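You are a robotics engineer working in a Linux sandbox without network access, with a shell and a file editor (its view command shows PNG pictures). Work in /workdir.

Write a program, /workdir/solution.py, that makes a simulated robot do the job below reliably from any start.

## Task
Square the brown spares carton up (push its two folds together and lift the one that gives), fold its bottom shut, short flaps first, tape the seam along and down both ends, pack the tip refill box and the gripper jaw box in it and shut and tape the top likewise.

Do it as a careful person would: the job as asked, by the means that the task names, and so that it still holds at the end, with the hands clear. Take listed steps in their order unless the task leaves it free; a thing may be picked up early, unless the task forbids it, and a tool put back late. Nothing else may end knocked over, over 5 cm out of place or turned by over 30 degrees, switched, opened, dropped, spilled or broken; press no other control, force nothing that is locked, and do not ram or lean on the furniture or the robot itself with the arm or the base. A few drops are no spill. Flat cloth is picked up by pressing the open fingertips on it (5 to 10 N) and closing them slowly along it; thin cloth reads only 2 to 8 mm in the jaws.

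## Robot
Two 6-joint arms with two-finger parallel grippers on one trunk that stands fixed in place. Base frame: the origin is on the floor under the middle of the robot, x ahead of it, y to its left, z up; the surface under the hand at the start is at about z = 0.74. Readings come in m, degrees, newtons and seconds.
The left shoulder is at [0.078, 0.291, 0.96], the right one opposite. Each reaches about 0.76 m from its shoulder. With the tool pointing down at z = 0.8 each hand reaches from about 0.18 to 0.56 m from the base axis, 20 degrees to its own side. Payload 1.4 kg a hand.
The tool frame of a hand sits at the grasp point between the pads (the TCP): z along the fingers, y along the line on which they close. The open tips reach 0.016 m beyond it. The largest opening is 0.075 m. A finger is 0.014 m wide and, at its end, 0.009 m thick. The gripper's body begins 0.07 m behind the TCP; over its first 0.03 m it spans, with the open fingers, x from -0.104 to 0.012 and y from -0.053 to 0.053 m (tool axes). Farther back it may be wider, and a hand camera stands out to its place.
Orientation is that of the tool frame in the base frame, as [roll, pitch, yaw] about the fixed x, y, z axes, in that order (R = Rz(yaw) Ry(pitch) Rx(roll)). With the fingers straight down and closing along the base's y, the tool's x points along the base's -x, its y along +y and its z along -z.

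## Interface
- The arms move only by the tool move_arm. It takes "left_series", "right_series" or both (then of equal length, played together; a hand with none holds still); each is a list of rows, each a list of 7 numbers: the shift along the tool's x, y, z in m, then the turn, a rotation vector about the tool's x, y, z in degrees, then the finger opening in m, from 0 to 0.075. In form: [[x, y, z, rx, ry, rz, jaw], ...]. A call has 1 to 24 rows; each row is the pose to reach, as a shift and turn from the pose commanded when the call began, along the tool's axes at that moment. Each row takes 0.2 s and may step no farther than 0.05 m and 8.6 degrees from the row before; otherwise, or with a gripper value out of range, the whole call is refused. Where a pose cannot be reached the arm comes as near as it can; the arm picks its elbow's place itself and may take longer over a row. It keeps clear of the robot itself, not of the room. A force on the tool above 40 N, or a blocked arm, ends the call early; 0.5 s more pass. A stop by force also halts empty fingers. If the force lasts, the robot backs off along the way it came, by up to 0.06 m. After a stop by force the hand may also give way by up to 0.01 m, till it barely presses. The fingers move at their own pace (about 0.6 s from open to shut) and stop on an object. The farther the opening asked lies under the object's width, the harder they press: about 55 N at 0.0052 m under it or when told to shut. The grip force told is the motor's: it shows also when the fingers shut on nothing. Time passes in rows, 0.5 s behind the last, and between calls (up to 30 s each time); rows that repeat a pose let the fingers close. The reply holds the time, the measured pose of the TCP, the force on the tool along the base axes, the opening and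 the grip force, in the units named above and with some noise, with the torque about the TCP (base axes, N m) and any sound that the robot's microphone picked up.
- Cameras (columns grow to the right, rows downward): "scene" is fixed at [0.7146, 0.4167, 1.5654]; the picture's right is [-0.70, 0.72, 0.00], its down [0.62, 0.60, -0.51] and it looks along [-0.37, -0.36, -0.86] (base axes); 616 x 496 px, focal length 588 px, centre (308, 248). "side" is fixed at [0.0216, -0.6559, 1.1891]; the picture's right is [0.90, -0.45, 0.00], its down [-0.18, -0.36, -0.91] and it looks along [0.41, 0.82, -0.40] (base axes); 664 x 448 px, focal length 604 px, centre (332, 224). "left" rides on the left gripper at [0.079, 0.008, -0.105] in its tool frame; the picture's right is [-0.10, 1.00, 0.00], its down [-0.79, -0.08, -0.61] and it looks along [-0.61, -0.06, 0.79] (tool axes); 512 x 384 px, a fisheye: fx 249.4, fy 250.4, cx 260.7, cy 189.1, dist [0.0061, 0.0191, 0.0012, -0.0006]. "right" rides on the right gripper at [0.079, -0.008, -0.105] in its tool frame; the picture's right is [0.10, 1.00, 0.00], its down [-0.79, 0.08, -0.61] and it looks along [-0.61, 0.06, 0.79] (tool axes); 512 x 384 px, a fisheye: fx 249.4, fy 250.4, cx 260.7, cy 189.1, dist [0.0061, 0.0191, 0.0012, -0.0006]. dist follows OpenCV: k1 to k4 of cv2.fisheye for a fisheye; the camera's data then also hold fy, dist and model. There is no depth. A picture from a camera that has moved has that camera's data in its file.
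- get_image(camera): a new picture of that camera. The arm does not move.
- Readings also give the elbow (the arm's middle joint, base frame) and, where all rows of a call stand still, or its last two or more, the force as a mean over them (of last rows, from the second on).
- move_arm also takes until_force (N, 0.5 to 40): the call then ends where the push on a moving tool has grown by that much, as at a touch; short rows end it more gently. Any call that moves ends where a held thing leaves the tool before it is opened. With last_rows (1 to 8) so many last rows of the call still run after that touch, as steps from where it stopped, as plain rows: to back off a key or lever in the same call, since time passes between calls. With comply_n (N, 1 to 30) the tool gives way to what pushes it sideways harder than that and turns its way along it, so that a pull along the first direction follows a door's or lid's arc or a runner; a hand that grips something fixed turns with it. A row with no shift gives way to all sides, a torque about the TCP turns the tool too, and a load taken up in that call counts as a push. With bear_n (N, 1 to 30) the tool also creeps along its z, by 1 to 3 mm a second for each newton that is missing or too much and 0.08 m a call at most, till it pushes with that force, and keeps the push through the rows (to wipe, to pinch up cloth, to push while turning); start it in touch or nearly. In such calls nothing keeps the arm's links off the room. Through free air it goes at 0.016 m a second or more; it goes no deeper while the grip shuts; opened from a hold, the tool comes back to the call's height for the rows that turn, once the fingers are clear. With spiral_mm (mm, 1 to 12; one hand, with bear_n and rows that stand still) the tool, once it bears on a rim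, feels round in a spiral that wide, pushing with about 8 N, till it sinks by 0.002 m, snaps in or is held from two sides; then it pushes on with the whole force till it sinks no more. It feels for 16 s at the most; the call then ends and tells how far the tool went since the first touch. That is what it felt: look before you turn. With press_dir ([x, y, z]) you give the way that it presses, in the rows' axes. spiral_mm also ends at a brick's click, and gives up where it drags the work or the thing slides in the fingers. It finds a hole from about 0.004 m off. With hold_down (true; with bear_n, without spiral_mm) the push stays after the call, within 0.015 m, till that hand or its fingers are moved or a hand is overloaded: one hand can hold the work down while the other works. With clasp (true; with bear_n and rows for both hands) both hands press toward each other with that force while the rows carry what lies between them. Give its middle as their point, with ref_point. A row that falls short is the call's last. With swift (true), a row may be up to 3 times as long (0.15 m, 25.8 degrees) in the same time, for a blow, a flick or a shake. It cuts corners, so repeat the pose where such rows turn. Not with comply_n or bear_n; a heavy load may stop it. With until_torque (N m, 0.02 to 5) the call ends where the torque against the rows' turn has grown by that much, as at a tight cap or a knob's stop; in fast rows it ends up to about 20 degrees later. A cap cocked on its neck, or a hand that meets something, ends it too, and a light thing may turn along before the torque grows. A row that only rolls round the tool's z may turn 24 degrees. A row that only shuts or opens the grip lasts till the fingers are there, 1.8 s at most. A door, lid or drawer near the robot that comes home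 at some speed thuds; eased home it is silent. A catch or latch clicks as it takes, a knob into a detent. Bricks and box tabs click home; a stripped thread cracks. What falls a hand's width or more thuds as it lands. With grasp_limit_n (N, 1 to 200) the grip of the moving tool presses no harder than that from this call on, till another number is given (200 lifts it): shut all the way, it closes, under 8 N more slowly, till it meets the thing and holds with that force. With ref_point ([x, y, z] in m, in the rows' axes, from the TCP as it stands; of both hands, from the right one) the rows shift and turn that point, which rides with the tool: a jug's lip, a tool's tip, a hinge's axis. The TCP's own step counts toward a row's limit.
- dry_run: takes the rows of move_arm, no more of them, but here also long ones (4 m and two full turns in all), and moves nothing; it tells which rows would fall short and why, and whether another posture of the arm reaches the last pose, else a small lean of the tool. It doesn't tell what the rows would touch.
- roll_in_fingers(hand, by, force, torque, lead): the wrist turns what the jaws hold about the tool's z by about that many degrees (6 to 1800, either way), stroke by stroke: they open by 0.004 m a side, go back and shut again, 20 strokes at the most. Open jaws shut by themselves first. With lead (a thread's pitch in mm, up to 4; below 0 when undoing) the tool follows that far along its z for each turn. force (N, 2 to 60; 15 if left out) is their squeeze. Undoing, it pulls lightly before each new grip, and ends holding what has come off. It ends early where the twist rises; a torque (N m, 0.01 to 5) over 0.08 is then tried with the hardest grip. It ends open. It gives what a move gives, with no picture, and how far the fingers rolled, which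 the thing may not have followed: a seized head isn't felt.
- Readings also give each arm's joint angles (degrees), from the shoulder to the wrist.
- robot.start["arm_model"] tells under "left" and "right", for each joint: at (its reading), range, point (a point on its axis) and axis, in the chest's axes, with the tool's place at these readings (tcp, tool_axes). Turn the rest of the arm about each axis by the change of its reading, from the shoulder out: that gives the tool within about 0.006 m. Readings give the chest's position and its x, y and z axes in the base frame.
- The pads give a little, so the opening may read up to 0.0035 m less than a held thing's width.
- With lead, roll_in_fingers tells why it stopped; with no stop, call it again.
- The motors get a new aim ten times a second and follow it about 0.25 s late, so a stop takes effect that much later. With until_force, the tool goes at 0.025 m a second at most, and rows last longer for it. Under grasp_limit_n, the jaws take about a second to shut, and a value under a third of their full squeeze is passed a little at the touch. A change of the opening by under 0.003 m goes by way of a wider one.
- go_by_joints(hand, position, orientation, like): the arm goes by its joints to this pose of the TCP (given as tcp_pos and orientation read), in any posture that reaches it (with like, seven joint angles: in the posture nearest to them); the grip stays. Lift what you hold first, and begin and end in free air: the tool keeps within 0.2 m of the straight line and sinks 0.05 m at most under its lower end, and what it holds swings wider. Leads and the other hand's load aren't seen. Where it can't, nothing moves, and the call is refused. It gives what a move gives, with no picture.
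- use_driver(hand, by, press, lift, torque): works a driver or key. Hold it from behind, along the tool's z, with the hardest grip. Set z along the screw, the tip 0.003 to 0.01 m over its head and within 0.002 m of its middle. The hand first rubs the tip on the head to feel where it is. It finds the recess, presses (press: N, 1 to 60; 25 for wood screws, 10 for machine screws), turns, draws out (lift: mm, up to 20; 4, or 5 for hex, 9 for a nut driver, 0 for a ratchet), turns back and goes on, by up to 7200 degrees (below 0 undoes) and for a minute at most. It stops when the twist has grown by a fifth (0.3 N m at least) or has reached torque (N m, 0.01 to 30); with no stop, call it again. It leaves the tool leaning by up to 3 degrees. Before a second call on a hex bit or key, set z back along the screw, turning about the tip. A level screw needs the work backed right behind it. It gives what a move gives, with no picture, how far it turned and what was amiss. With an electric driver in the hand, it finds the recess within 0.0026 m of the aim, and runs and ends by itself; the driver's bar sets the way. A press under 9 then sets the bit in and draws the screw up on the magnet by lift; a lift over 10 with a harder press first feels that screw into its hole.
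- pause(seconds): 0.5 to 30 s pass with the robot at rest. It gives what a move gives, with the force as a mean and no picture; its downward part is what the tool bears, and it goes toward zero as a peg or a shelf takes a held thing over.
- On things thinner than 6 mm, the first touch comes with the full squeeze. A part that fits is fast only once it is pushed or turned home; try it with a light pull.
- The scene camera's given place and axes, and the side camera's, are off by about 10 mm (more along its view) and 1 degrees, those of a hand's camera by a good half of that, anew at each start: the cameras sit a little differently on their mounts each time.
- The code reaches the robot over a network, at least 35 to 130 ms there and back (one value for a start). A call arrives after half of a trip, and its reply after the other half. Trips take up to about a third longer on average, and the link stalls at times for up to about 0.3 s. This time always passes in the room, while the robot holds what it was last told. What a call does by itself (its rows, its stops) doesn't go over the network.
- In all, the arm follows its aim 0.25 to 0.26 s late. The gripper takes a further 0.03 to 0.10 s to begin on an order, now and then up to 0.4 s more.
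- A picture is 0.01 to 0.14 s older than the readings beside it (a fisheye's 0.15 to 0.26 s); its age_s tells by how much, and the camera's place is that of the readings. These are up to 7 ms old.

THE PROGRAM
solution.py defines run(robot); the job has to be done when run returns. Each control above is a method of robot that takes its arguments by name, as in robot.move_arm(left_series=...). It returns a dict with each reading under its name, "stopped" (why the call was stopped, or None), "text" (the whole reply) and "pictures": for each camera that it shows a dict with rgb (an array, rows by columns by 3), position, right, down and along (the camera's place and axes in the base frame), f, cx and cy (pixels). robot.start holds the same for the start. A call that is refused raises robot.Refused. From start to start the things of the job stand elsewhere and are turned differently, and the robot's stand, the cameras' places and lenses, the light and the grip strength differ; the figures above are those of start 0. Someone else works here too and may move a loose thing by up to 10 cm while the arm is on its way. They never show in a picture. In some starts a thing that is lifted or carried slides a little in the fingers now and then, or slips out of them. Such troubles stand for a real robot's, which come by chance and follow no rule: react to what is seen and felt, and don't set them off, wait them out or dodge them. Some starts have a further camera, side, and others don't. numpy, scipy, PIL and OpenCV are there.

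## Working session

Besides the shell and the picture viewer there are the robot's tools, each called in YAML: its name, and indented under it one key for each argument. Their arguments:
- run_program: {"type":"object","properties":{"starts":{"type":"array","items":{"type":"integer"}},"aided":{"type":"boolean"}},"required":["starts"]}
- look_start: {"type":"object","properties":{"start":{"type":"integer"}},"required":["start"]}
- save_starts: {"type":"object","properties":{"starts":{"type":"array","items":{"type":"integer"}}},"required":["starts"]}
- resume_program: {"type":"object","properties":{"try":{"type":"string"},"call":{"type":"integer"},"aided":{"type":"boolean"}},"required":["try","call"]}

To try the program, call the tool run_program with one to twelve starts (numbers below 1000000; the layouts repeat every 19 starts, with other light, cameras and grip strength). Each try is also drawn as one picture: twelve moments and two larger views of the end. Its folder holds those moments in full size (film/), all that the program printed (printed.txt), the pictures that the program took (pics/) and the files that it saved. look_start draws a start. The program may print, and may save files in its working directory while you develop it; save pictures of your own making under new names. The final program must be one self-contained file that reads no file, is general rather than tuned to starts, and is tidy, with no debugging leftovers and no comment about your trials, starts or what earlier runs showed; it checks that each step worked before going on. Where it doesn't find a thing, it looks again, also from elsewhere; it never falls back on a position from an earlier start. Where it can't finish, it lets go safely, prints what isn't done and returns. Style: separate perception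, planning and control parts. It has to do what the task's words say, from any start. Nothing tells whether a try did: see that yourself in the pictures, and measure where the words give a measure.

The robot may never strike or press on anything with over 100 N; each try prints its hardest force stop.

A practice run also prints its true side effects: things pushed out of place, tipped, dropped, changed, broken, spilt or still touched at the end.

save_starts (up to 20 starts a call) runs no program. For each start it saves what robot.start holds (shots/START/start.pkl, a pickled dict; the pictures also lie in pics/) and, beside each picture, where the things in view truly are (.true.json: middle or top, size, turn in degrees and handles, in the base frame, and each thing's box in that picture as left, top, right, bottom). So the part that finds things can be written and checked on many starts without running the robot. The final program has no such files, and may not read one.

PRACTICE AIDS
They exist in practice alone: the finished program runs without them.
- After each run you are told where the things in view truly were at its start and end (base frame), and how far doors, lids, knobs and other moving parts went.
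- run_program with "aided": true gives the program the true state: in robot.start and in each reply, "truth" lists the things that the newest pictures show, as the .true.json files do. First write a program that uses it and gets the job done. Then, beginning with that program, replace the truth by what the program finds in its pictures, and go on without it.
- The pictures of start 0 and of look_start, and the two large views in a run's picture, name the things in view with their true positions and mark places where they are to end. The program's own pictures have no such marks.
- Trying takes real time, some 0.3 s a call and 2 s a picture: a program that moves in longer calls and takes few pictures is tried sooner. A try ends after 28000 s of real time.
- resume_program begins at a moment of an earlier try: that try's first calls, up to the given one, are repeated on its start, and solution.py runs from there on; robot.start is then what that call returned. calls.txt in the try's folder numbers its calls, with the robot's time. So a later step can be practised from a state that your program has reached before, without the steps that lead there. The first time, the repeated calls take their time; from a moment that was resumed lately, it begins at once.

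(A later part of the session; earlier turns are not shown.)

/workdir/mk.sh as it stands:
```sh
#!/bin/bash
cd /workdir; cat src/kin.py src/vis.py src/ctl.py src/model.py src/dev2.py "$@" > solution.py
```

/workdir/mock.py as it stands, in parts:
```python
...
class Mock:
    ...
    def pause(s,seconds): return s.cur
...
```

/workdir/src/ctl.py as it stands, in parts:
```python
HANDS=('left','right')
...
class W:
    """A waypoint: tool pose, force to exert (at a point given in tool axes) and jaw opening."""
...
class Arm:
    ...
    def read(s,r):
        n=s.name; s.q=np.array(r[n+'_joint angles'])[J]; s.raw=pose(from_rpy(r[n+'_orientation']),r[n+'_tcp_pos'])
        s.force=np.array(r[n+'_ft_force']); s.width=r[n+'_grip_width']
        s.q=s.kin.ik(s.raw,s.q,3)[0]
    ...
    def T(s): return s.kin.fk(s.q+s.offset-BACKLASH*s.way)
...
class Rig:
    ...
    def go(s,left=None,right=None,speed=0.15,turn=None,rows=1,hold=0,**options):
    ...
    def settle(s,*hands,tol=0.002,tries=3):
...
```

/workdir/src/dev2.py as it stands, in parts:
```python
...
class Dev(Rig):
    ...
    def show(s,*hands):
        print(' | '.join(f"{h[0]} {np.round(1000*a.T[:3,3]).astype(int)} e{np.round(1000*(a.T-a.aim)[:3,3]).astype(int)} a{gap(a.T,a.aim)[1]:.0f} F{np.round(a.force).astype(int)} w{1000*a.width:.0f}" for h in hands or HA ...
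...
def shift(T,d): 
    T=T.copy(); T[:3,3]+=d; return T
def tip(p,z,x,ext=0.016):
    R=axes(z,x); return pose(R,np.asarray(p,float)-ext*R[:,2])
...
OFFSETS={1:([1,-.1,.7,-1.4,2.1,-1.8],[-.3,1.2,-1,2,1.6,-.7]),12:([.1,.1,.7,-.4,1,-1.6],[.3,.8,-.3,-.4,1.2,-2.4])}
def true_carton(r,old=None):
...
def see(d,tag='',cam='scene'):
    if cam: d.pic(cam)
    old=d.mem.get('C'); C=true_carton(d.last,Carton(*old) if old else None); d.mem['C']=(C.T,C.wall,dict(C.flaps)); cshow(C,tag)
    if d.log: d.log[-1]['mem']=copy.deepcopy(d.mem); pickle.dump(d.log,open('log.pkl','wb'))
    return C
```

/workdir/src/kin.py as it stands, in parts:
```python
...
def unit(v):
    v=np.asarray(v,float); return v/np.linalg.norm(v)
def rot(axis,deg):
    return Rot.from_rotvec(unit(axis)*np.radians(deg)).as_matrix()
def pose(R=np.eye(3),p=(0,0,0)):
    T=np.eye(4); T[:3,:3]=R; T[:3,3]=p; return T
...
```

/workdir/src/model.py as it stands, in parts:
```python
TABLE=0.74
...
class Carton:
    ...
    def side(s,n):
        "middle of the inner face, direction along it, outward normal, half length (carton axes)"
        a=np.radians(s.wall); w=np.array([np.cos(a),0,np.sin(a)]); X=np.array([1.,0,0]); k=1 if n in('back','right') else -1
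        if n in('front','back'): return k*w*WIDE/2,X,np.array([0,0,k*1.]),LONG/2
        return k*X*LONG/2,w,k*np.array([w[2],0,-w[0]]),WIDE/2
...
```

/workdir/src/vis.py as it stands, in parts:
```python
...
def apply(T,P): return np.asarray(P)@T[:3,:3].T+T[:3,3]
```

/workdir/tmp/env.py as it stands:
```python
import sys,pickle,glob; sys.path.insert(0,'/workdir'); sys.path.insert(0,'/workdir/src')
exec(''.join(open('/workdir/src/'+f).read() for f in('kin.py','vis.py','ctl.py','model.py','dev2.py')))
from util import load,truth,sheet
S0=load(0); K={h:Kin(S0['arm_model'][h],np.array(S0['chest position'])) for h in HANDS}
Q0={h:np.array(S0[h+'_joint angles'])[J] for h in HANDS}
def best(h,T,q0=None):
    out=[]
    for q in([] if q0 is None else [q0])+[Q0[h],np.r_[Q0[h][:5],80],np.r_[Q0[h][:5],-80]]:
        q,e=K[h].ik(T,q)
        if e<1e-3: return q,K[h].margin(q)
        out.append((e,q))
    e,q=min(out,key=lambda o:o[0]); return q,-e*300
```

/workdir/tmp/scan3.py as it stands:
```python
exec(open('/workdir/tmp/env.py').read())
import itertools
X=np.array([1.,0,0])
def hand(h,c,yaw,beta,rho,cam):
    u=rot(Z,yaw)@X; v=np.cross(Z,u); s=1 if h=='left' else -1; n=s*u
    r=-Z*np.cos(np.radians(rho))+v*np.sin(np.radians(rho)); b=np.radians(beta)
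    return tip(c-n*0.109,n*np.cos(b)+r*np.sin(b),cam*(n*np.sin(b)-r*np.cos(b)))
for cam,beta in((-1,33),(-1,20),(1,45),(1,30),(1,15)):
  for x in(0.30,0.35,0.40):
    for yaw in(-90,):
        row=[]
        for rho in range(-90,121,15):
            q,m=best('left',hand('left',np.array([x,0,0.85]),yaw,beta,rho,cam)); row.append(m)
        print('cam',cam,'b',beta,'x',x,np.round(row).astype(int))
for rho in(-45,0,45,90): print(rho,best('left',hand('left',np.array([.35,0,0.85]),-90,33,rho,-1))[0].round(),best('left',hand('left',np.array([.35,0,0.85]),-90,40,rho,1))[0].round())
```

View /workdir/tmp/a.png

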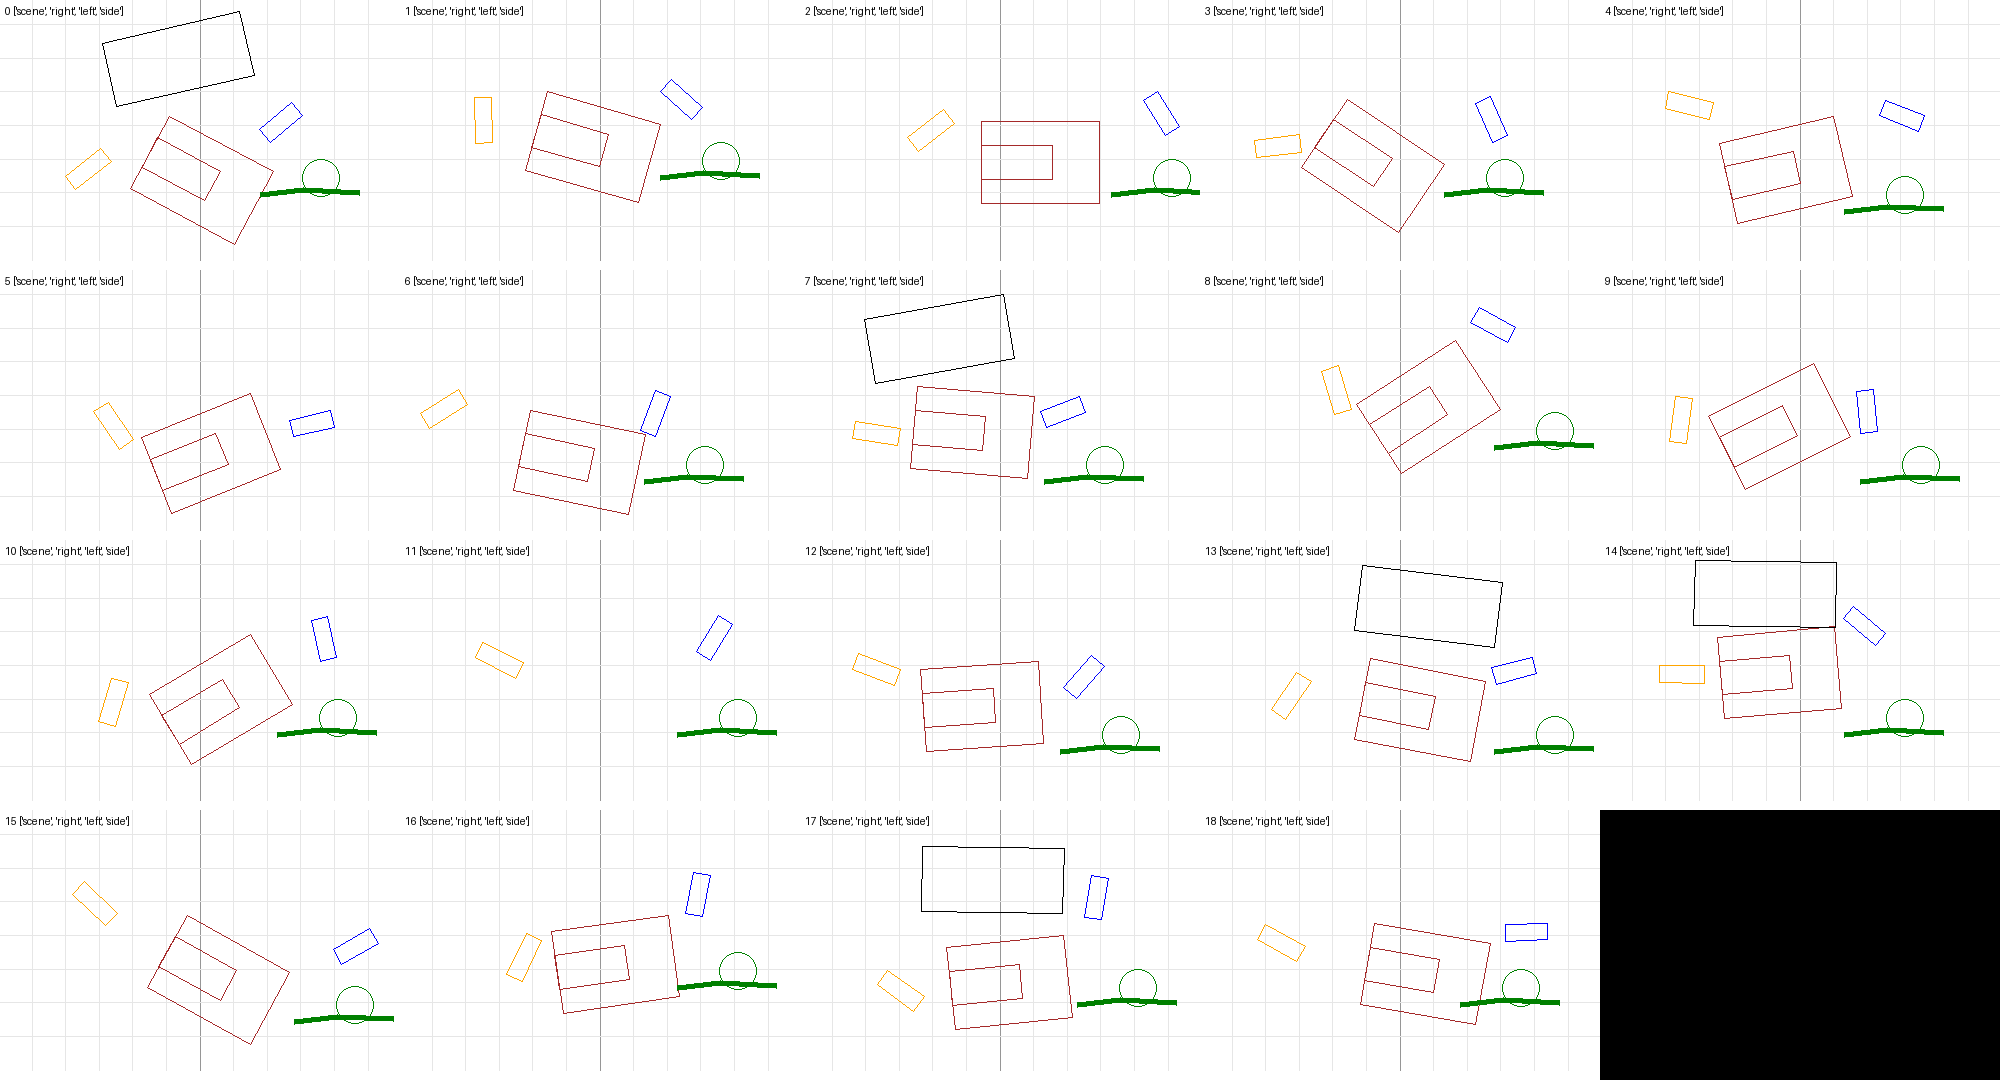

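```bash
cd /workdir
cat > exp9.py <<'E'
X=np.array([1.,0,0])
def flat_frame(C):
    u=unit(C.T[:3,0]*[1,1,0]); c=apply(C.T,C.side('front')[0]); c[2]=TABLE; return pose(np.c_[u,np.cross(Z,u),Z],c)
def H(A,tilt,sg,du,z,dv=0):
    s,k=np.sin(np.radians(tilt)),np.cos(np.radians(tilt))
    return A@tip(np.array([du,dv,z])-sg*(X*k+sg*Z*s)*0.009,sg*X*s-Z*k,[0,-1,0])
def setup(robot,i=1):
    d=Dev(robot); d.arm['left'].offset,d.arm['right'].offset=map(np.array,OFFSETS[i])
    if d.last['t']==0:
        for a in d.arm.values(): a.aim=a.T
    return d
def run(robot):
    d=setup(robot); L,R=d.arm['left'],d.arm['right']
    C=see(d,'start',None); A=flat_frame(C); B=pose(rot(Z,-90),[0.36,0.12,TABLE])
    both=lambda A,z,N:(W(H(A,15,1,-0.03,z),-N*Z,0),W(H(A,15,-1,0.17,z),-N*Z,0))
    d.go(*both(A,0.1,0)); d.go(*both(A,0.03,0)); d.go(*both(A,0.012,0),speed=0.05); d.go(*both(A,0.012,6),speed=0.05); d.show()
    d.go(*both(B,0.012,6),speed=0.05); d.show(); d.go(*both(B,0.06,0)); C=see(d,'dragged'); A=flat_frame(C); u=A[:3,0]
    l=lambda du,z,t=13:H(A,t,1,du,z); r=lambda du,z,t=29:H(A,t,-1,du,z)
    d.go([l(-0.118,0.06),l(-0.118,0.02)],[r(0.258,0.06),r(0.258,0.02)])
    d.go(W(l(-0.115,0.004),-3*Z),W(r(0.255,0.009),-3*Z),speed=0.04)
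    zl=(L.T-l(0,0))[2,3]; zr=(R.T-r(0,0))[2,3]; print('touch',zl.round(4),zr.round(4))
    d.go(W(l(-0.105,zl),-2*Z+4*u),W(r(0.245,zr),-2*Z-4*u),speed=0.02)
    where=lambda:((L.T-l(0,0))[:3,3]@u,(R.T-r(0,0))[:3,3]@u)
    ul,ur=where(); print('meet',ul.round(4),ur.round(4),(R.T-r(0,0))[2,3].round(4))
    for N,z in((6,0),(6,0.03),(9,0.03),(12,0.03),(16,0.03),(20,0.03),(24,0.03)):
        d.go(W(l(ul,zl),N*u-(2+N*z/0.35)*Z),W(r(ur-z*z/0.7,zr+z),-N*u+(N*z/0.35+0.5 if z else -1)*Z),speed=0.04)
        a,b=where(); print(N,z,round(b-a-(ur-ul),4),true_carton(d.last).wall)
        if b-a-(ur-ul)<-0.012: break
    d.show(); C=see(d,'popped')
    def arc(deg,slide,tl,Fl,Fr,out=0):
        t=np.radians(deg); return W(l(ul+slide-out,zl+out,tl),Fl),W(r(ur-0.14*(1-np.cos(t))+slide,zr-0.005+0.14*np.sin(t)),Fr)
    d.go(*arc(45,0,20,3*u-2*Z,-3*u),speed=0.06); see(d,'45',None)
    d.go(*arc(65,0.04,35,3*u-2*Z,-3*u-Z),speed=0.06); see(d,'65',None)
    d.go(*arc(85,0.08,40,2*u-2*Z,-2*u-3*Z),speed=0.06); d.show(); see(d,'85','side')
    d.go(*arc(85,0.08,40,0*Z,-2*u-4*Z,0.0),speed=0.06); d.go(left=l(ul-0.04,0.08,40)); see(d,'alone',None)
    for deg in(100,115,130,138,125,110,100,90):
        d.go(right=arc(deg,0.08,40,0*Z,-1*u-3*Z)[1],speed=0.05); d.show('right'); see(d,deg,None)
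    d.go(right=shift(R.aim,0.03*u+0.04*Z),speed=0.04); see(d,'free','side'); d.pause(5); see(d,'5s')
E
./mk.sh exp9.py && python3 mock.py 1 | grep -v 'yaw-'
```

```text
l [457 130 737] e[-10   1 -28] a2 F[ 0 -2  0] w0 | r [387 -95 741] e[-18  -7 -24] a4 F[ 0 -1  0] w0
l [360 171 757] e[ 0  8 -8] a3 F[ 0 -2  0] w0 | r [345 -72 756] e[-15 -10  -9] a3 F[ 0 -1  0] w0
touch -0.0174 -0.0046
meet -0.0843 0.2288 -0.0052
6 0 -0.0553 2.0
l [470 152 735] e[-11 -28  -1] a4 F[ 0 -2  0] w0 | r [ 408 -127  750] e[20 20  5] a5 F[ 0 -1  0] w0
l [449  99 715] e[-12  -9 -14] a2 F[ 0 -2  0] w0 | r [402 -99 883] e[1 3 4] a1 F[ 0 -1  0] w0
r [412 -66 865] e[  1   0 -13] a3 F[ 0 -1  0] w0
r [425 -31 854] e[  5   2 -13] a2 F[ 0 -1  0] w0
r [433  -1 833] e[  4   2 -14] a2 F[ 0 -1  0] w0
r [436  12 819] e[  3   2 -15] a2 F[ 0 -1  0] w0
r [414 -20 848] e[-12  -7  -7] a3 F[ 0 -1  0] w0
r [406 -50 866] e[-12  -7  -6] a2 F[ 0 -1  0] w0
r [399 -72 872] e[-12  -6  -5] a2 F[ 0 -1  0] w0
r [392 -95 875] e[-12  -5  -5] a2 F[ 0 -1  0] w0
mock ok 24 35.800000000000004
```

run_program:
  starts: [1]
  aided: true

```text
start 1: the program ran to its end; ended at 51 s after 32 calls; force stops 1, the hardest at 42 N; side effects: none; picture: runs/021_start1/film.png
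truly, at the start (base frame, m): brown spares carton middle [0.455, 0.088, 0.742], turned -106.0 degrees; tip refill box middle [0.516, 0.347, 0.761], turned 1.0 degrees; brown spares carton inside top [0.412, 0.1, 0.813], turned -106.0 degrees; gripper jaw box middle [0.578, -0.242, 0.758], turned -132.0 degrees; blue tape gun middle [0.38, -0.329, 0.769], turned -82.0 degrees; brown spares carton right wall middle [0.407, -0.081, 0.744], turned to 2.0 degrees (shut 90.0, open 0.0); brown spares carton right bottom flap middle [0.328, -0.058, 0.744], turned to -0.0 degrees (shut 90.0, open 0.0); brown spares carton right top flap middle [0.486, -0.103, 0.744], turned to -0.0 degrees (shut 90.0, open 0.0); brown spares carton back wall middle [0.417, -0.047, 0.751], turned to 178.0 degrees (shut 90.0, open 0.0); brown spares carton back bottom flap middle [0.334, -0.023, 0.751], turned to 0.0 degrees (shut 90.0, open 0.0); brown spares carton left bottom flap middle [0.385, 0.144, 0.748], turned to 0.0 degrees (shut 90.0, open 0.0)
truly, at the end (base frame, m): brown spares carton middle [0.381, 0.142, 0.742], turned -92.0 degrees; tip refill box middle [0.516, 0.347, 0.761], turned 1.0 degrees; brown spares carton inside top [0.337, 0.144, 0.813], turned -92.0 degrees; gripper jaw box middle [0.578, -0.242, 0.758], turned -132.0 degrees; brown spares carton left wall middle [0.382, 0.178, 0.748], turned to 2.0 degrees (shut 90.0, open 0.0); brown spares carton left bottom flap middle [0.3, 0.18, 0.748], turned to 0.0 degrees (shut 90.0, open 0.0); brown spares carton left top flap middle [0.465, 0.175, 0.748], turned to -0.1 degrees (shut 90.0, open 0.0); brown spares carton front bottom flap middle [0.295, 0.145, 0.742], turned to 0.0 degrees (shut 90.0, open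 0.0); brown spares carton front top flap middle [0.468, 0.14, 0.742], turned to 0.4 degrees (shut 90.0, open 0.0); brown spares carton right wall middle [0.377, -0.033, 0.744], turned to 2.0 degrees (shut 90.0, open 0.0); brown spares carton back wall middle [0.378, 0.003, 0.751], turned to 178.0 degrees (shut 90.0, open 0.0); brown spares carton right bottom flap middle [0.294, -0.03, 0.744], turned to -0.0 degrees (shut 90.0, open 0.0); brown spares carton back bottom flap middle [0.291, 0.005, 0.75], turned to 0.2 degrees (shut 90.0, open 0.0); brown spares carton back top flap middle [0.464, 0.0, 0.75], turned to 0.2 degrees (shut 90.0, open 0.0); blue tape gun middle [0.38, -0.329, 0.769], turned -82.0 degrees; leaflet middle [0.739, 0.114, 0.873], turned -89.0 degrees
truly, parts that move: brown spares carton right wall turns from 90 (shut) to 0 (open) degrees: 2 at the start, 2 to 3.1 on the way, 2 at the end; brown spares carton right bottom flap turns from 90 (shut) to 0 (open) degrees: -0 at the start, -0 to -0 on the way, -0 at the end; brown spares carton right top flap turns from 90 (shut) to 0 (open) degrees: -0 at the start, -0 to -0 on the way, -0 at the end; brown spares carton back wall turns from 90 (shut) to 0 (open) degrees: 178 at the start, 176.9 to 178 on the way, 178 at the end; brown spares carton back bottom flap turns from 90 (shut) to 0 (open) degrees: 0 at the start, 0 to 0.2 on the way, 0.2 at the end; brown spares carton left bottom flap turns from 90 (shut) to 0 (open) degrees: 0 at the start, 0 to 0 on the way, 0 at the end; brown spares carton left wall turns from 90 (shut) to 0 (open) degrees: 2 at the start, 2 to 3.1 on the way, 2 at the end; brown spares carton back top flap turns from 90 (shut) to 0 (open) degrees: 0 at the start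, 0 to 0.2 on the way, 0.2 at the end
36  20 746] yaw-106 uz-0.00 v[ 0.96 -0.27 -0.  ] wall2 B:f0,r-0,b0,l0 T:f0,r-0,b0,l0
l [466 127 763] e[-1 -2 -2] a1 F[0 0 6] w0 | r [403 -86 764] e[-2  2 -1] a1 F[ 1 -1  7] w0
l [377 158 763] e[17 -5 -2] a4 F[ 3 -1  4] w0 | r [374 -63 766] e[14  0  1] a3 F[4 0 5] w0
dragged [377  44 746] yaw-92 uz0.00 v[ 1.   -0.03 -0.  ] wall2 B:f0,r-0,b0,l0 T:f0,r-0,b0,l0
touch 0.0008 0.0046
meet -0.1196 0.2446 0.0048
6 0 -0.0155 2.0
l [383 242 754] e[ 0 -4  0] a1 F[1 2 2] w0 | r [ 369 -135  755] e[-3 12  1] a2 F[-1 -2  1] w0
popped [378  60 746] yaw-92 uz0.00 v[ 1.   -0.03 -0.  ] wall2 B:f0,r-0,b0,l0 T:f0,r-0,b0,l0
45 [377  66 789] yaw-92 uz0.24 v[ 1.   -0.03  0.01] wall2 B:f0,r-0,b0,l0 T:f0,r-0,b0,l0
65 [377  70 802] yaw-92 uz0.30 v[ 1.   -0.03  0.  ] wall2 B:f0,r-0,b0,l0 T:f0,r-0,b0,l0
STOP stopped in row 4 (left hand): the force on the tool passed its limit at 42 N (the readings are from after the stop); the commanded pose is now the measured one
l [387 239 756] e[0 1 0] a0 F[0 0 1] w0 | r [ 368 -117  877] e[0 0 0] a0 F[-1  0  0] w0
85 [377  63 805] yaw-93 uz0.33 v[ 1.   -0.05  0.  ] wall3 B:f0,r-0,b0,l0 T:f0,r-0,b0,l-0
alone [379  72 746] yaw-92 uz-0.00 v[ 1.   -0.03 -0.  ] wall2 B:f0,r-0,b0,l0 T:f0,r-0,b0,l-0
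r [374 -64 879] e[-1 -2 -8] a1 F[-2 -1  0] w0
100 [379  72 746] yaw-92 uz-0.00 v[ 1.   -0.03 -0.  ] wall2 B:f0,r-0,b0,l0 T:f0,r-0,b0,l-0
r [375 -29 868] e[ 0 -1 -8] a2 F[-3 -1  1] w0
115 [379  72 746] yaw-92 uz-0.00 v[ 1.   -0.03 -0.  ] wall2 B:f0,r-0,b0,l0 T:f0,r-0,b0,l-0
r [374   1 847] e[-2 -2 -9] a2 F[-1 -1  0] w0
130 [379  72 746] yaw-92 uz-0.00 v[ 1.   -0.03 -0.  ] wall2 B:f0,r-0,b0,l0 T:f0,r-0,b0,l-0
r [375  15 833] e[ -1  -3 -10] a2 F[-1 -2  0] w0
138 [379  72 746] yaw-92 uz-0.00 v[ 1.   -0.03 -0.  ] wall2 B:f0,r-0,b0,l0 T:f0,r-0,b0,l-0
r [370 -10 851] e[ -6  -3 -13] a2 F[1 0 0] w0
125 [379  72 746] yaw-92 uz-0.00 v[ 1.   -0.03 -0.  ] wall2 B:f0,r-0,b0,l0 T:f0,r-0,b0,l-0
r [369 -41 870] e[ -6  -2 -11] a2 F[2 0 0] w0
110 [379  72 746] yaw-92 uz-0.00 v[ 1.   -0.03 -0.  ] wall2 B:f0,r-0,b0,l0 T:f0,r-0,b0,l-0
r [368 -65 877] e[ -6  -2 -10] a2 F[2 1 1] w0
100 [379  72 746] yaw-92 uz-0.00 v[ 1.   -0.03 -0.  ] wall2 B:f0,r-0,b0,l0 T:f0,r-0,b0,l-0
r [368 -88 879] e[ -6  -1 -10] a2 F[2 1 0] w0
90 [379  72 746] yaw-92 uz-0.00 v[ 1.   -0.03 -0.  ] wall2 B:f0,r-0,b0,l0 T:f0,r-0,b0,l-0
free [379  72 746] yaw-92 uz-0.00 v[ 1.   -0.03 -0.  ] wall2 B:f0,r-0,b0,l0 T:f0,r-0,b0,l-0
5s [379  72 746] yaw-92 uz-0.00 v[ 1.   -0.03 -0.  ] wall2 B:f0,r-0,b0,l0 T:f0,r-0,b0,l-0
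```

```bash
cd /workdir && head -14 runs/021_start1/calls.txt && python3 - <<'E'
s=open('exp9.py').read()
head=s[:s.index('def run(robot)')]
open('src/dev3.py','w').write(head)
open('exp9.py','w').write('''RESUME='021_start1'
def drag(d):
    C=see(d,'start',None); A=flat_frame(C); B=pose(rot(Z,-90),[0.34,0.13,TABLE])
    both=lambda A,z,N:(W(H(A,15,1,-0.03,z),-N*Z,0),W(H(A,15,-1,0.17,z),-N*Z,0))
    d.go(*both(A,0.1,0)); d.go(*both(A,0.03,0)); d.go(*both(A,0.012,0),speed=0.05); d.go(*both(A,0.012,6),speed=0.05); d.show()
    d.go(*both(B,0.012,6),speed=0.05); d.show(); d.go(*both(B,0.06,0))
def run(robot):
    d=setup(robot); L,R=d.arm['left'],d.arm['right']
    C=see(d,'dragged'); A=flat_frame(C); u=A[:3,0]
    l=lambda du,z,t=13:H(A,t,1,du,z); r=lambda du,z,t=29:H(A,t,-1,du,z)
    d.go([l(-0.118,0.06),l(-0.118,0.02)],[r(0.258,0.06),r(0.258,0.02)])
    d.go(W(l(-0.115,0.004),-3*Z),W(r(0.255,0.009),-3*Z),speed=0.04)
    zl=(L.T-l(0,0))[2,3]; zr=(R.T-r(0,0))[2,3]; print('touch',zl.round(4),zr.round(4))
    where=lambda:((L.T-l(0,0))[:3,3]@u,(R.T-r(0,0))[:3,3]@u)
    d.go(W(l(-0.105,zl),-2*Z+7*u),W(r(0.245,zr),-2*Z-7*u),speed=0.02)
    ul,ur=where(); print('meet',ul.round(4),ur.round(4),(R.T-r(0,0))[2,3].round(4),true_carton(d.last).wall)
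    for N,z in((7,0.03),(10,0.03),(13,0.03),(16,0.03),(20,0.03),(24,0.03)):
        d.go(W(l(ul,zl),N*u-(2+N*z/0.35)*Z),W(r(ur-z*z/0.7,zr+z),-N*u+(N*z/0.35+0.5 if z else -1)*Z),speed=0.04)
        a,b=where(); C=true_carton(d.last); print(N,z,round(b-a,4),C.wall,C.T[2,0].round(2))
        if b-a<0.335: break
    d.show(); C=see(d,'popped')
    if C.wall<10: return
    def arc(deg,slide,tl,Fl,Fr,out=0):
        t=np.radians(deg); return W(l(ul+slide-out,zl+out,tl),Fl),W(r(ur-0.14*(1-np.cos(t))+slide,zr-0.005+0.14*np.sin(t)),Fr)
    d.go(*arc(45,0,20,3*u-2*Z,-3*u),speed=0.06); see(d,'45',None)
    d.go(*arc(65,0.04,35,3*u-2*Z,-3*u-Z),speed=0.06); see(d,'65',None)
    d.go(*arc(85,0.08,40,2*u-2*Z,-2*u-3*Z),speed=0.06); d.show(); see(d,'85','side')
    d.go(*arc(85,0.08,40,0*Z,-2*u-4*Z,0.0),speed=0.06); d.go(left=l(ul-0.04,0.08,40)); see(d,'alone',None)
    for deg in(100,115,130,138,115,90):
        d.go(right=arc(deg,0.08,40,0*Z,-1*u-3*Z)[1],speed=0.05); d.show('right'); see(d,deg,None)
    d.go(right=shift(R.aim,0.03*u+0.04*Z),speed=0.04); see(d,'free','side'); d.pause(5); see(d,'5s')
''')
E
sed -i 's#src/dev2.py#src/dev2.py src/dev3.py#' mk.sh; sed -i "s/'dev2.py')))/'dev2.py','dev3.py')))/" tmp/env.py; ./mk.sh exp9.py
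```

```text
1 4.3 s move_arm
2 5.6 s move_arm
3 6.7 s move_arm
4 7.8 s move_arm
5 11.0 s move_arm
6 12.1 s move_arm
7 12.3 s get_image
8 14.6 s move_arm
9 16.0 s move_arm
10 17.4 s move_arm
11 18.4 s move_arm
12 18.8 s get_image
13 21.6 s move_arm
14 23.7 s move_arm
```

resume_program:
  try: "runs/021_start1"
  call: 7
  aided: true

```text
start 1: the program ran to its end; ended at 53 s after 27 calls; force stops 1, the hardest at 41 N; side effects: none; picture: runs/022_start1/film.png
truly, at the start (base frame, m): brown spares carton middle [0.455, 0.088, 0.742], turned -106.0 degrees; tip refill box middle [0.516, 0.347, 0.761], turned 1.0 degrees; brown spares carton inside top [0.412, 0.1, 0.813], turned -106.0 degrees; gripper jaw box middle [0.578, -0.242, 0.758], turned -132.0 degrees; blue tape gun middle [0.38, -0.329, 0.769], turned -82.0 degrees; brown spares carton right wall middle [0.407, -0.081, 0.744], turned to 2.0 degrees (shut 90.0, open 0.0); brown spares carton right bottom flap middle [0.328, -0.058, 0.744], turned to -0.0 degrees (shut 90.0, open 0.0); brown spares carton right top flap middle [0.486, -0.103, 0.744], turned to -0.0 degrees (shut 90.0, open 0.0); brown spares carton back wall middle [0.417, -0.047, 0.751], turned to 178.0 degrees (shut 90.0, open 0.0); brown spares carton back bottom flap middle [0.334, -0.023, 0.751], turned to 0.0 degrees (shut 90.0, open 0.0); brown spares carton left bottom flap middle [0.385, 0.144, 0.748], turned to 0.0 degrees (shut 90.0, open 0.0)
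truly, at the end (base frame, m): brown spares carton middle [0.387, 0.167, 0.742], turned -91.0 degrees; tip refill box middle [0.516, 0.347, 0.761], turned 1.0 degrees; brown spares carton inside top [0.342, 0.168, 0.813], turned -91.0 degrees; gripper jaw box middle [0.578, -0.242, 0.758], turned -132.0 degrees; brown spares carton left wall middle [0.387, 0.204, 0.761], turned to 13.0 degrees (shut 90.0, open 0.0); brown spares carton left bottom flap middle [0.305, 0.206, 0.761], turned to 0.1 degrees (shut 90.0, open 0.0); brown spares carton left top flap middle [0.47, 0.203, 0.761], turned to 0.1 degrees (shut 90.0, open 0.0); brown spares carton front bottom flap middle [0.301, 0.168, 0.742], turned to 0.3 degrees (shut 90.0, open 0.0); brown spares carton front top flap middle [0.473, 0.166, 0.742], turned to 0.1 degrees (shut 90.0, open 0.0); brown spares carton right wall middle [0.385, -0.007, 0.758], turned to 13.0 degrees (shut 90.0, open 0.0); brown spares carton back wall middle [0.385, 0.031, 0.777], turned to 167.0 degrees (shut 90.0, open 0.0); brown spares carton right bottom flap middle [0.302, -0.005, 0.758], turned to 0.5 degrees (shut 90.0, open 0.0); brown spares carton back bottom flap middle [0.299, 0.032, 0.777], turned to 0.0 degrees (shut 90.0, open 0.0); brown spares carton right top flap middle [0.467, -0.007, 0.758], turned to 0.6 degrees (shut 90.0, open 0.0); brown spares carton back top flap middle [0.472, 0.03, 0.777], turned to 0.0 degrees (shut 90.0, open 0.0); blue tape gun middle [0.38, -0.329, 0.769], turned -82.0 degrees
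truly, parts that move: brown spares carton right wall turns from 90 (shut) to 0 (open) degrees: 2 at the start, 2 to 39.3 on the way, 13 at the end; brown spares carton right bottom flap turns from 90 (shut) to 0 (open) degrees: -0 at the start, -0 to 0.5 on the way, 0.5 at the end; brown spares carton right top flap turns from 90 (shut) to 0 (open) degrees: -0 at the start, -0 to 0.6 on the way, 0.6 at the end; brown spares carton back wall turns from 90 (shut) to 0 (open) degrees: 178 at the start, 140.7 to 178 on the way, 167 at the end; brown spares carton back bottom flap turns from 90 (shut) to 0 (open) degrees: 0 at the start, 0 to 0 on the way, 0 at the end; brown spares carton left bottom flap turns from 90 (shut) to 0 (open) degrees: 0 at the start, 0 to 0.1 on the way, 0.1 at the end; brown spares carton left wall turns from 90 (shut) to 0 (open) degrees: 2 at the start, 2 to 39.3 on the way, 13 at the end; brown spares carton back top flap turns from 90 (shut) to 0 (open) degrees: 0 at the start, 0 to 0 on the way, 0 at the end
dragged [378  43 746] yaw-92 uz0.00 v[ 1.   -0.04 -0.  ] wall2 B:f0,r-0,b0,l0 T:f0,r-0,b0,l0
touch 0.0012 0.0047
meet -0.1188 0.2304 0.0056 2.0
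7 0.03 0.3425 2.0 0.08
10 0.03 0.3409 2.0 0.08
13 0.03 0.3392 2.4000000000000057 0.08
16 0.03 0.3347 15.699999999999989 -0.0
l [386 242 754] e[ 0 -2  0] a1 F[ 0 12  6] w0 | r [ 370 -120  792] e[-1 11  8] a1 F[ -1 -12   2] w0
popped [378  65 763] yaw-92 uz-0.00 v[ 1.   -0.04  0.  ] wall16 B:f0,r-0,b0,l0 T:f0,r-0,b0,l0
45 [379  78 791] yaw-92 uz-0.00 v[ 1.   -0.04  0.  ] wall39 B:f0,r-0,b0,l0 T:f0,r-0,b0,l0
65 [379  79 804] yaw-92 uz0.11 v[ 1.   -0.04 -0.  ] wall32 B:f0,r-0,b0,l0 T:f0,r-0,b0,l0
STOP stopped in row 4 (left hand): the force on the tool passed its limit at 41 N (the readings are from after the stop); the commanded pose is now the measured one
l [391 244 756] e[0 1 0] a0 F[1 1 1] w0 | r [ 367 -101  875] e[ 0 -2 -1] a1 F[ 0 -2  0] w0
85 [379  72 805] yaw-94 uz0.11 v[ 1.   -0.07 -0.01] wall34 B:f0,r-0,b0,l0 T:f0,r-0,b0,l0
alone [386  98 760] yaw-91 uz-0.02 v[ 1.   -0.01  0.  ] wall13 B:f0,r0,b0,l0 T:f0,r1,b0,l0
r [374 -50 880] e[ 0 -1 -8] a1 F[-2 -1  0] w0
100 [386  99 759] yaw-91 uz0.00 v[ 1.   -0.01  0.  ] wall13 B:f0,r0,b0,l0 T:f0,r1,b0,l0
r [376 -16 867] e[ 0 -3 -9] a2 F[-1 -2  0] w0
115 [386  99 759] yaw-91 uz0.00 v[ 1.   -0.01  0.  ] wall13 B:f0,r0,b0,l0 T:f0,r1,b0,l0
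r [375  14 847] e[ -2  -3 -10] a2 F[-2 -1  0] w0
130 [386  99 759] yaw-91 uz0.00 v[ 1.   -0.01  0.  ] wall13 B:f0,r0,b0,l0 T:f0,r1,b0,l0
r [375  27 834] e[-2 -4 -9] a2 F[-2 -1  0] w0
138 [386  99 759] yaw-91 uz0.00 v[ 1.   -0.01  0.  ] wall13 B:f0,r0,b0,l0 T:f0,r1,b0,l0
r [370 -16 864] e[ -5  -2 -12] a2 F[1 1 1] w0
115 [386  99 759] yaw-91 uz0.00 v[ 1.   -0.01  0.  ] wall13 B:f0,r0,b0,l0 T:f0,r1,b0,l0
r [367 -74 878] e[ -6  -2 -11] a2 F[2 1 1] w0
90 [386  99 759] yaw-91 uz0.00 v[ 1.   -0.01  0.  ] wall13 B:f0,r0,b0,l0 T:f0,r1,b0,l0
free [386  99 759] yaw-91 uz0.00 v[ 1.   -0.01  0.  ] wall13 B:f0,r0,b0,l0 T:f0,r1,b0,l0
5s [386  99 759] yaw-91 uz0.00 v[ 1.   -0.01  0.  ] wall13 B:f0,r0,b0,l0 T:f0,r1,b0,l0
```

```bash
cd /workdir && sed -n 12,18p runs/022_start1/calls.txt && cp exp9.py exp9_pop.py && cat > exp10.py <<'E'
RESUME='022_start1'
def run(robot):
    d=setup(robot); L,R=d.arm['left'],d.arm['right']
    C=see(d,'popped',None); A=flat_frame(C); u=A[:3,0]
    l=lambda du,z,t=13:H(A,t,1,du,z); r=lambda du,z,t=29:H(A,t,-1,du,z)
    ul=(L.T-l(0,0))[:3,3]@u; zl=(L.T-l(0,0))[2,3]; print(ul,zl,(R.T-r(0,0))[:3,3]@A[:3,:3])
    def arc(deg,tl,Fl,Fr,out=0):
        t=np.radians(deg); return W(l(ul-out,zl+out,tl),Fl),W(r(0.105+0.14*np.cos(t),0.003+0.14*np.sin(t)),Fr)
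    d.go(*arc(45,15,3*u-2*Z,-5*u),speed=0.06); see(d,'45',None)
    d.go(*arc(65,25,2*u-2*Z,-3*u-Z),speed=0.06); see(d,'65',None)
    d.go(*arc(85,38,2*u-2*Z,-2*u-3*Z),speed=0.06); d.show(); see(d,'85','side')
    d.go(right=arc(88,40,0*Z,-2*u-5*Z)[1],speed=0.06); d.go(left=[l(ul-0.02,0.02,38),l(ul-0.12,0.08,38)]); see(d,'alone',None)
    for deg in(100,115,130,138,115,90):
        d.go(right=arc(deg,40,0*Z,-1*u-4*Z)[1],speed=0.05); d.show('right'); see(d,deg,None)
    d.go(right=shift(R.aim,0.03*u+0.04*Z),speed=0.04); see(d,'free','side'); d.pause(5); see(d,'5s')
E
./mk.sh exp10.py; python3 mock.py 1 022_start1 $(sed -n 15p runs/022_start1/calls.txt | cut -d' ' -f2) | grep -v 'yaw-'
```

```text
12 19.2 s move_arm
13 20.1 s move_arm
14 21.1 s move_arm
15 22.0 s move_arm
16 22.1 s get_image
17 24.5 s move_arm
18 26.6 s move_arm
-0.09733416384422303 0.0008945988422595086 [ 0.237 -0.     0.042]
l [382 242 744] e[-3 -4 -4] a2 F[ 0 12  6] w0 | r [373   1 880] e[ -3   2 -12] a3 F[ -1 -12   2] w0
r [372  31 871] e[ -5  -5 -20] a5 F[ -1 -12   2] w0
r [377  69 859] e[ -2  -2 -21] a4 F[ -1 -12   2] w0
r [381 102 839] e[  1   0 -21] a3 F[ -1 -12   2] w0
r [381 115 824] e[  0   0 -22] a3 F[ -1 -12   2] w0
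r [367  59 868] e[-11 -12 -11] a3 F[ -1 -12   2] w0
r [364   2 883] e[-12 -10 -10] a3 F[ -1 -12   2] w0
mock ok 12 39.4
```

resume_program:
  try: "runs/022_start1"
  call: 16
  aided: true

```text
start 1: the program ran to its end; ended at 49 s after 16 calls; force stops 0; side effects: none; picture: runs/023_start1/film.png
truly, at the start (base frame, m): brown spares carton middle [0.455, 0.088, 0.742], turned -106.0 degrees; tip refill box middle [0.516, 0.347, 0.761], turned 1.0 degrees; brown spares carton inside top [0.412, 0.1, 0.813], turned -106.0 degrees; gripper jaw box middle [0.578, -0.242, 0.758], turned -132.0 degrees; blue tape gun middle [0.38, -0.329, 0.769], turned -82.0 degrees; brown spares carton right wall middle [0.407, -0.081, 0.744], turned to 2.0 degrees (shut 90.0, open 0.0); brown spares carton right bottom flap middle [0.328, -0.058, 0.744], turned to -0.0 degrees (shut 90.0, open 0.0); brown spares carton right top flap middle [0.486, -0.103, 0.744], turned to -0.0 degrees (shut 90.0, open 0.0); brown spares carton back wall middle [0.417, -0.047, 0.751], turned to 178.0 degrees (shut 90.0, open 0.0); brown spares carton back bottom flap middle [0.334, -0.023, 0.751], turned to 0.0 degrees (shut 90.0, open 0.0); brown spares carton left bottom flap middle [0.385, 0.144, 0.748], turned to 0.0 degrees (shut 90.0, open 0.0)
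truly, at the end (base frame, m): brown spares carton middle [0.38, 0.161, 0.742], turned -93.0 degrees; tip refill box middle [0.516, 0.347, 0.761], turned 1.0 degrees; brown spares carton inside top [0.336, 0.164, 0.813], turned -93.0 degrees; gripper jaw box middle [0.578, -0.242, 0.758], turned -132.0 degrees; brown spares carton left wall middle [0.386, 0.255, 0.813], turned to 79.8 degrees (shut 90.0, open 0.0); brown spares carton right wall middle [0.373, 0.042, 0.812], turned to 79.8 degrees (shut 90.0, open 0.0); brown spares carton left bottom flap middle [0.303, 0.26, 0.813], turned to 0.0 degrees (shut 90.0, open 0.0); brown spares carton left top flap middle [0.468, 0.251, 0.813], turned to 0.0 degrees (shut 90.0, open 0.0); brown spares carton right top flap middle [0.456, 0.037, 0.812], turned to -0.0 degrees (shut 90.0, open 0.0); brown spares carton right bottom flap middle [0.291, 0.047, 0.812], turned to -0.0 degrees (shut 90.0, open 0.0); brown spares carton back wall middle [0.379, 0.137, 0.883], turned to 100.2 degrees (shut 90.0, open 0.0); brown spares carton back top flap middle [0.465, 0.132, 0.883], turned to 0.0 degrees (shut 90.0, open 0.0); brown spares carton back bottom flap middle [0.293, 0.141, 0.883], turned to 0.0 degrees (shut 90.0, open 0.0); brown spares carton front bottom flap middle [0.294, 0.166, 0.742], turned to 0.3 degrees (shut 90.0, open 0.0); brown spares carton front top flap middle [0.466, 0.156, 0.742], turned to 0.1 degrees (shut 90.0, open 0.0); blue tape gun middle [0.38, -0.329, 0.769], turned -82.0 degrees
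truly, parts that move: brown spares carton right wall turns from 90 (shut) to 0 (open) degrees: 2 at the start, 2 to 135 on the way, 79.8 at the end; brown spares carton right bottom flap turns from 90 (shut) to 0 (open) degrees: -0 at the start, -0 to -0 on the way, -0 at the end; brown spares carton right top flap turns from 90 (shut) to 0 (open) degrees: -0 at the start, -0 to -0 on the way, -0 at the end; brown spares carton back wall turns from 90 (shut) to 0 (open) degrees: 178 at the start, 45 to 178 on the way, 100.2 at the end; brown spares carton back bottom flap turns from 90 (shut) to 0 (open) degrees: 0 at the start, 0 to 0 on the way, 0 at the end; brown spares carton left bottom flap turns from 90 (shut) to 0 (open) degrees: 0 at the start, 0 to 0 on the way, 0 at the end; brown spares carton left wall turns from 90 (shut) to 0 (open) degrees: 2 at the start, 2 to 135 on the way, 79.8 at the end; brown spares carton front bottom flap turns from 90 (shut) to 0 (open) degrees: 0.1 at the start, 0.1 to 0.3 on the way, 0.3 at the end
popped [379  65 763] yaw-92 uz-0.00 v[ 1.   -0.04  0.  ] wall16 B:f0,r-0,b0,l0 T:f0,r-0,b0,l0
-0.09728907209455641 0.0007122387670432939 [ 0.237 -0.001  0.043]
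45 [380  83 795] yaw-92 uz-0.01 v[ 1.   -0.03  0.  ] wall46 B:f0,r-0,b0,l0 T:f0,r-0,b0,l0
65 [381 102 811] yaw-91 uz-0.00 v[ 1.   -0.03  0.01] wall65 B:f0,r-0,b0,l0 T:f0,r-0,b0,l0
l [388 254 754] e[2 8 7] a2 F[-4  2  9] w0 | r [376  -6 892] e[-1 -5  0] a1 F[-2 -4  3] w0
85 [381 124 817] yaw-92 uz-0.04 v[ 1.   -0.03  0.  ] wall84 B:f0,r-0,b0,l0 T:f0,r-0,b0,l0
alone [381 131 813] yaw-92 uz-0.00 v[ 1.   -0.03 -0.  ] wall82 B:f0,r-0,b0,l0 T:f0,r-0,b0,l0
r [377  32 893] e[-1 -3  3] a1 F[-2 -3  5] w0
100 [381 147 813] yaw-92 uz0.00 v[ 1.   -0.03  0.  ] wall94 B:f0,r-0,b0,l0 T:f0,r-0,b0,l0
r [377  74 884] e[-2  3  4] a1 F[-3 -2  5] w0
115 [382 169 808] yaw-92 uz0.00 v[ 1.   -0.03  0.  ] wall113 B:f0,r-0,b0,l0 T:f0,r-0,b0,l0
r [378 108 861] e[-2  7  1] a1 F[-3 -1  3] w0
130 [383 187 796] yaw-92 uz0.00 v[ 1.   -0.03 -0.  ] wall131 B:f0,r-0,b0,l0 T:f0,r-0,b0,l0
r [383 115 847] e[ 2 -1  1] a1 F[-3 -4  4] w0
138 [385 197 793] yaw-92 uz-0.00 v[ 1.   -0.03  0.  ] wall135 B:f0,r-0,b0,l0 T:f0,r-0,b0,l0
r [371  61 859] e[ -8  -9 -21] a4 F[2 1 0] w0
115 [381 175 811] yaw-93 uz0.00 v[ 1.   -0.05 -0.  ] wall104 B:f0,r-0,b0,l0 T:f0,r-0,b0,l0
r [367   3 875] e[-10  -8 -17] a4 F[2 2 0] w0
90 [380 149 812] yaw-93 uz0.00 v[ 1.   -0.06 -0.  ] wall80 B:f0,r-0,b0,l0 T:f0,r-0,b0,l0
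free [380 149 812] yaw-93 uz-0.00 v[ 1.   -0.06 -0.  ] wall80 B:f0,r-0,b0,l0 T:f0,r-0,b0,l0
5s [380 149 812] yaw-93 uz-0.00 v[ 1.   -0.06 -0.  ] wall80 B:f0,r-0,b0,l0 T:f0,r-0,b0,l0
```

```bash
cd /workdir
cat >> src/dev3.py <<'E'
def at(p,yaw,roll=0): return pose(rot(Z,yaw)@rot(X,-roll),p)
def clasp(A,g,N,rho=48,beta=30,jaw=0.05):
    r=rot(X,rho)@-Z; b=np.radians(beta)
    return [W(A@tip(-n*(0.109+g),n*np.cos(b)+r*np.sin(b),n*np.sin(b)-r*np.cos(b)),N*A[:3,:3]@n,jaw) for n in(X,-X)]
def both(d,ws,**k): return d.go([w[0] for w in ws],[w[1] for w in ws],**k)
def yaw_of(C): return np.degrees(np.arctan2(C.T[1,0],C.T[0,0]))
E
cat > exp11.py <<'E'
RESUME='023_start1'
def run(robot):
    d=setup(robot); L,R=d.arm['left'],d.arm['right']
    C=see(d,'lying',None); A=at(C.T[:3,3],yaw_of(C))
    d.go(right=shift(R.aim,[0,-0.06,0.02]))
    d.go(*clasp(shift(A,0.07*Z),0.07,0)); d.go(*clasp(A,0.03,0)); d.settle(*HANDS); d.go(*clasp(A,0.005,0),speed=0.03); d.go(*clasp(A,0.005,6),speed=0.03); d.show(); see(d,'clasped','side')
    def carry(path): both(d,[clasp(B,0.005,6) for B in path],speed=0.07,turn=4); d.show()
    carry([shift(A,0.03*Z)]); see(d,'lifted')
    carry([at([0.36,0.08,0.885],-90,15),at([0.35,0.02,0.905],-90,45)]); see(d,'half','side')
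    carry([at([0.35,0,0.90],-90,70),at([0.35,0,0.885],-90,90)]); see(d,'up')
    B=at([0.35,0,0.86],-90,90); carry([B]); see(d,'down')
    d.go(*clasp(B,0.005,0),speed=0.03); d.go(*clasp(B,0.04,0),speed=0.05); see(d,'released'); d.pause(5); see(d,'5s','side')
E
./mk.sh exp11.py; python3 mock.py 1 023_start1 | grep -v 'yaw-'; tail -1 runs/023_start1/calls.txt
```

```text
l [375 263 825] e[ -6 -14   7] a3 F[-2  0  0] w50 | r [364  35 823] e[-2 14  6] a3 F[-1  1  0] w50
l [371 261 858] e[-10 -16  10] a5 F[-2  0  0] w50 | r [357  31 855] e[-9  9  7] a3 F[-1  1  0] w50
l [348 139 921] e[-2 -9  8] a1 F[-2  0  0] w50 | r [ 347 -101  918] e[-3  7  5] a3 F[-1  1  0] w50
l [356 117 895] e[  0 -11   4] a2 F[-2  0  0] w50 | r [ 358 -121  895] e[2 7 4] a2 F[-1  1  0] w50
l [357 117 865] e[  2 -11  -1] a2 F[-2  0  0] w50 | r [ 359 -121  866] e[4 7 0] a3 F[-1  1  0] w50
mock ok 14 69.00000000000003
32 48.7 s get_image
```

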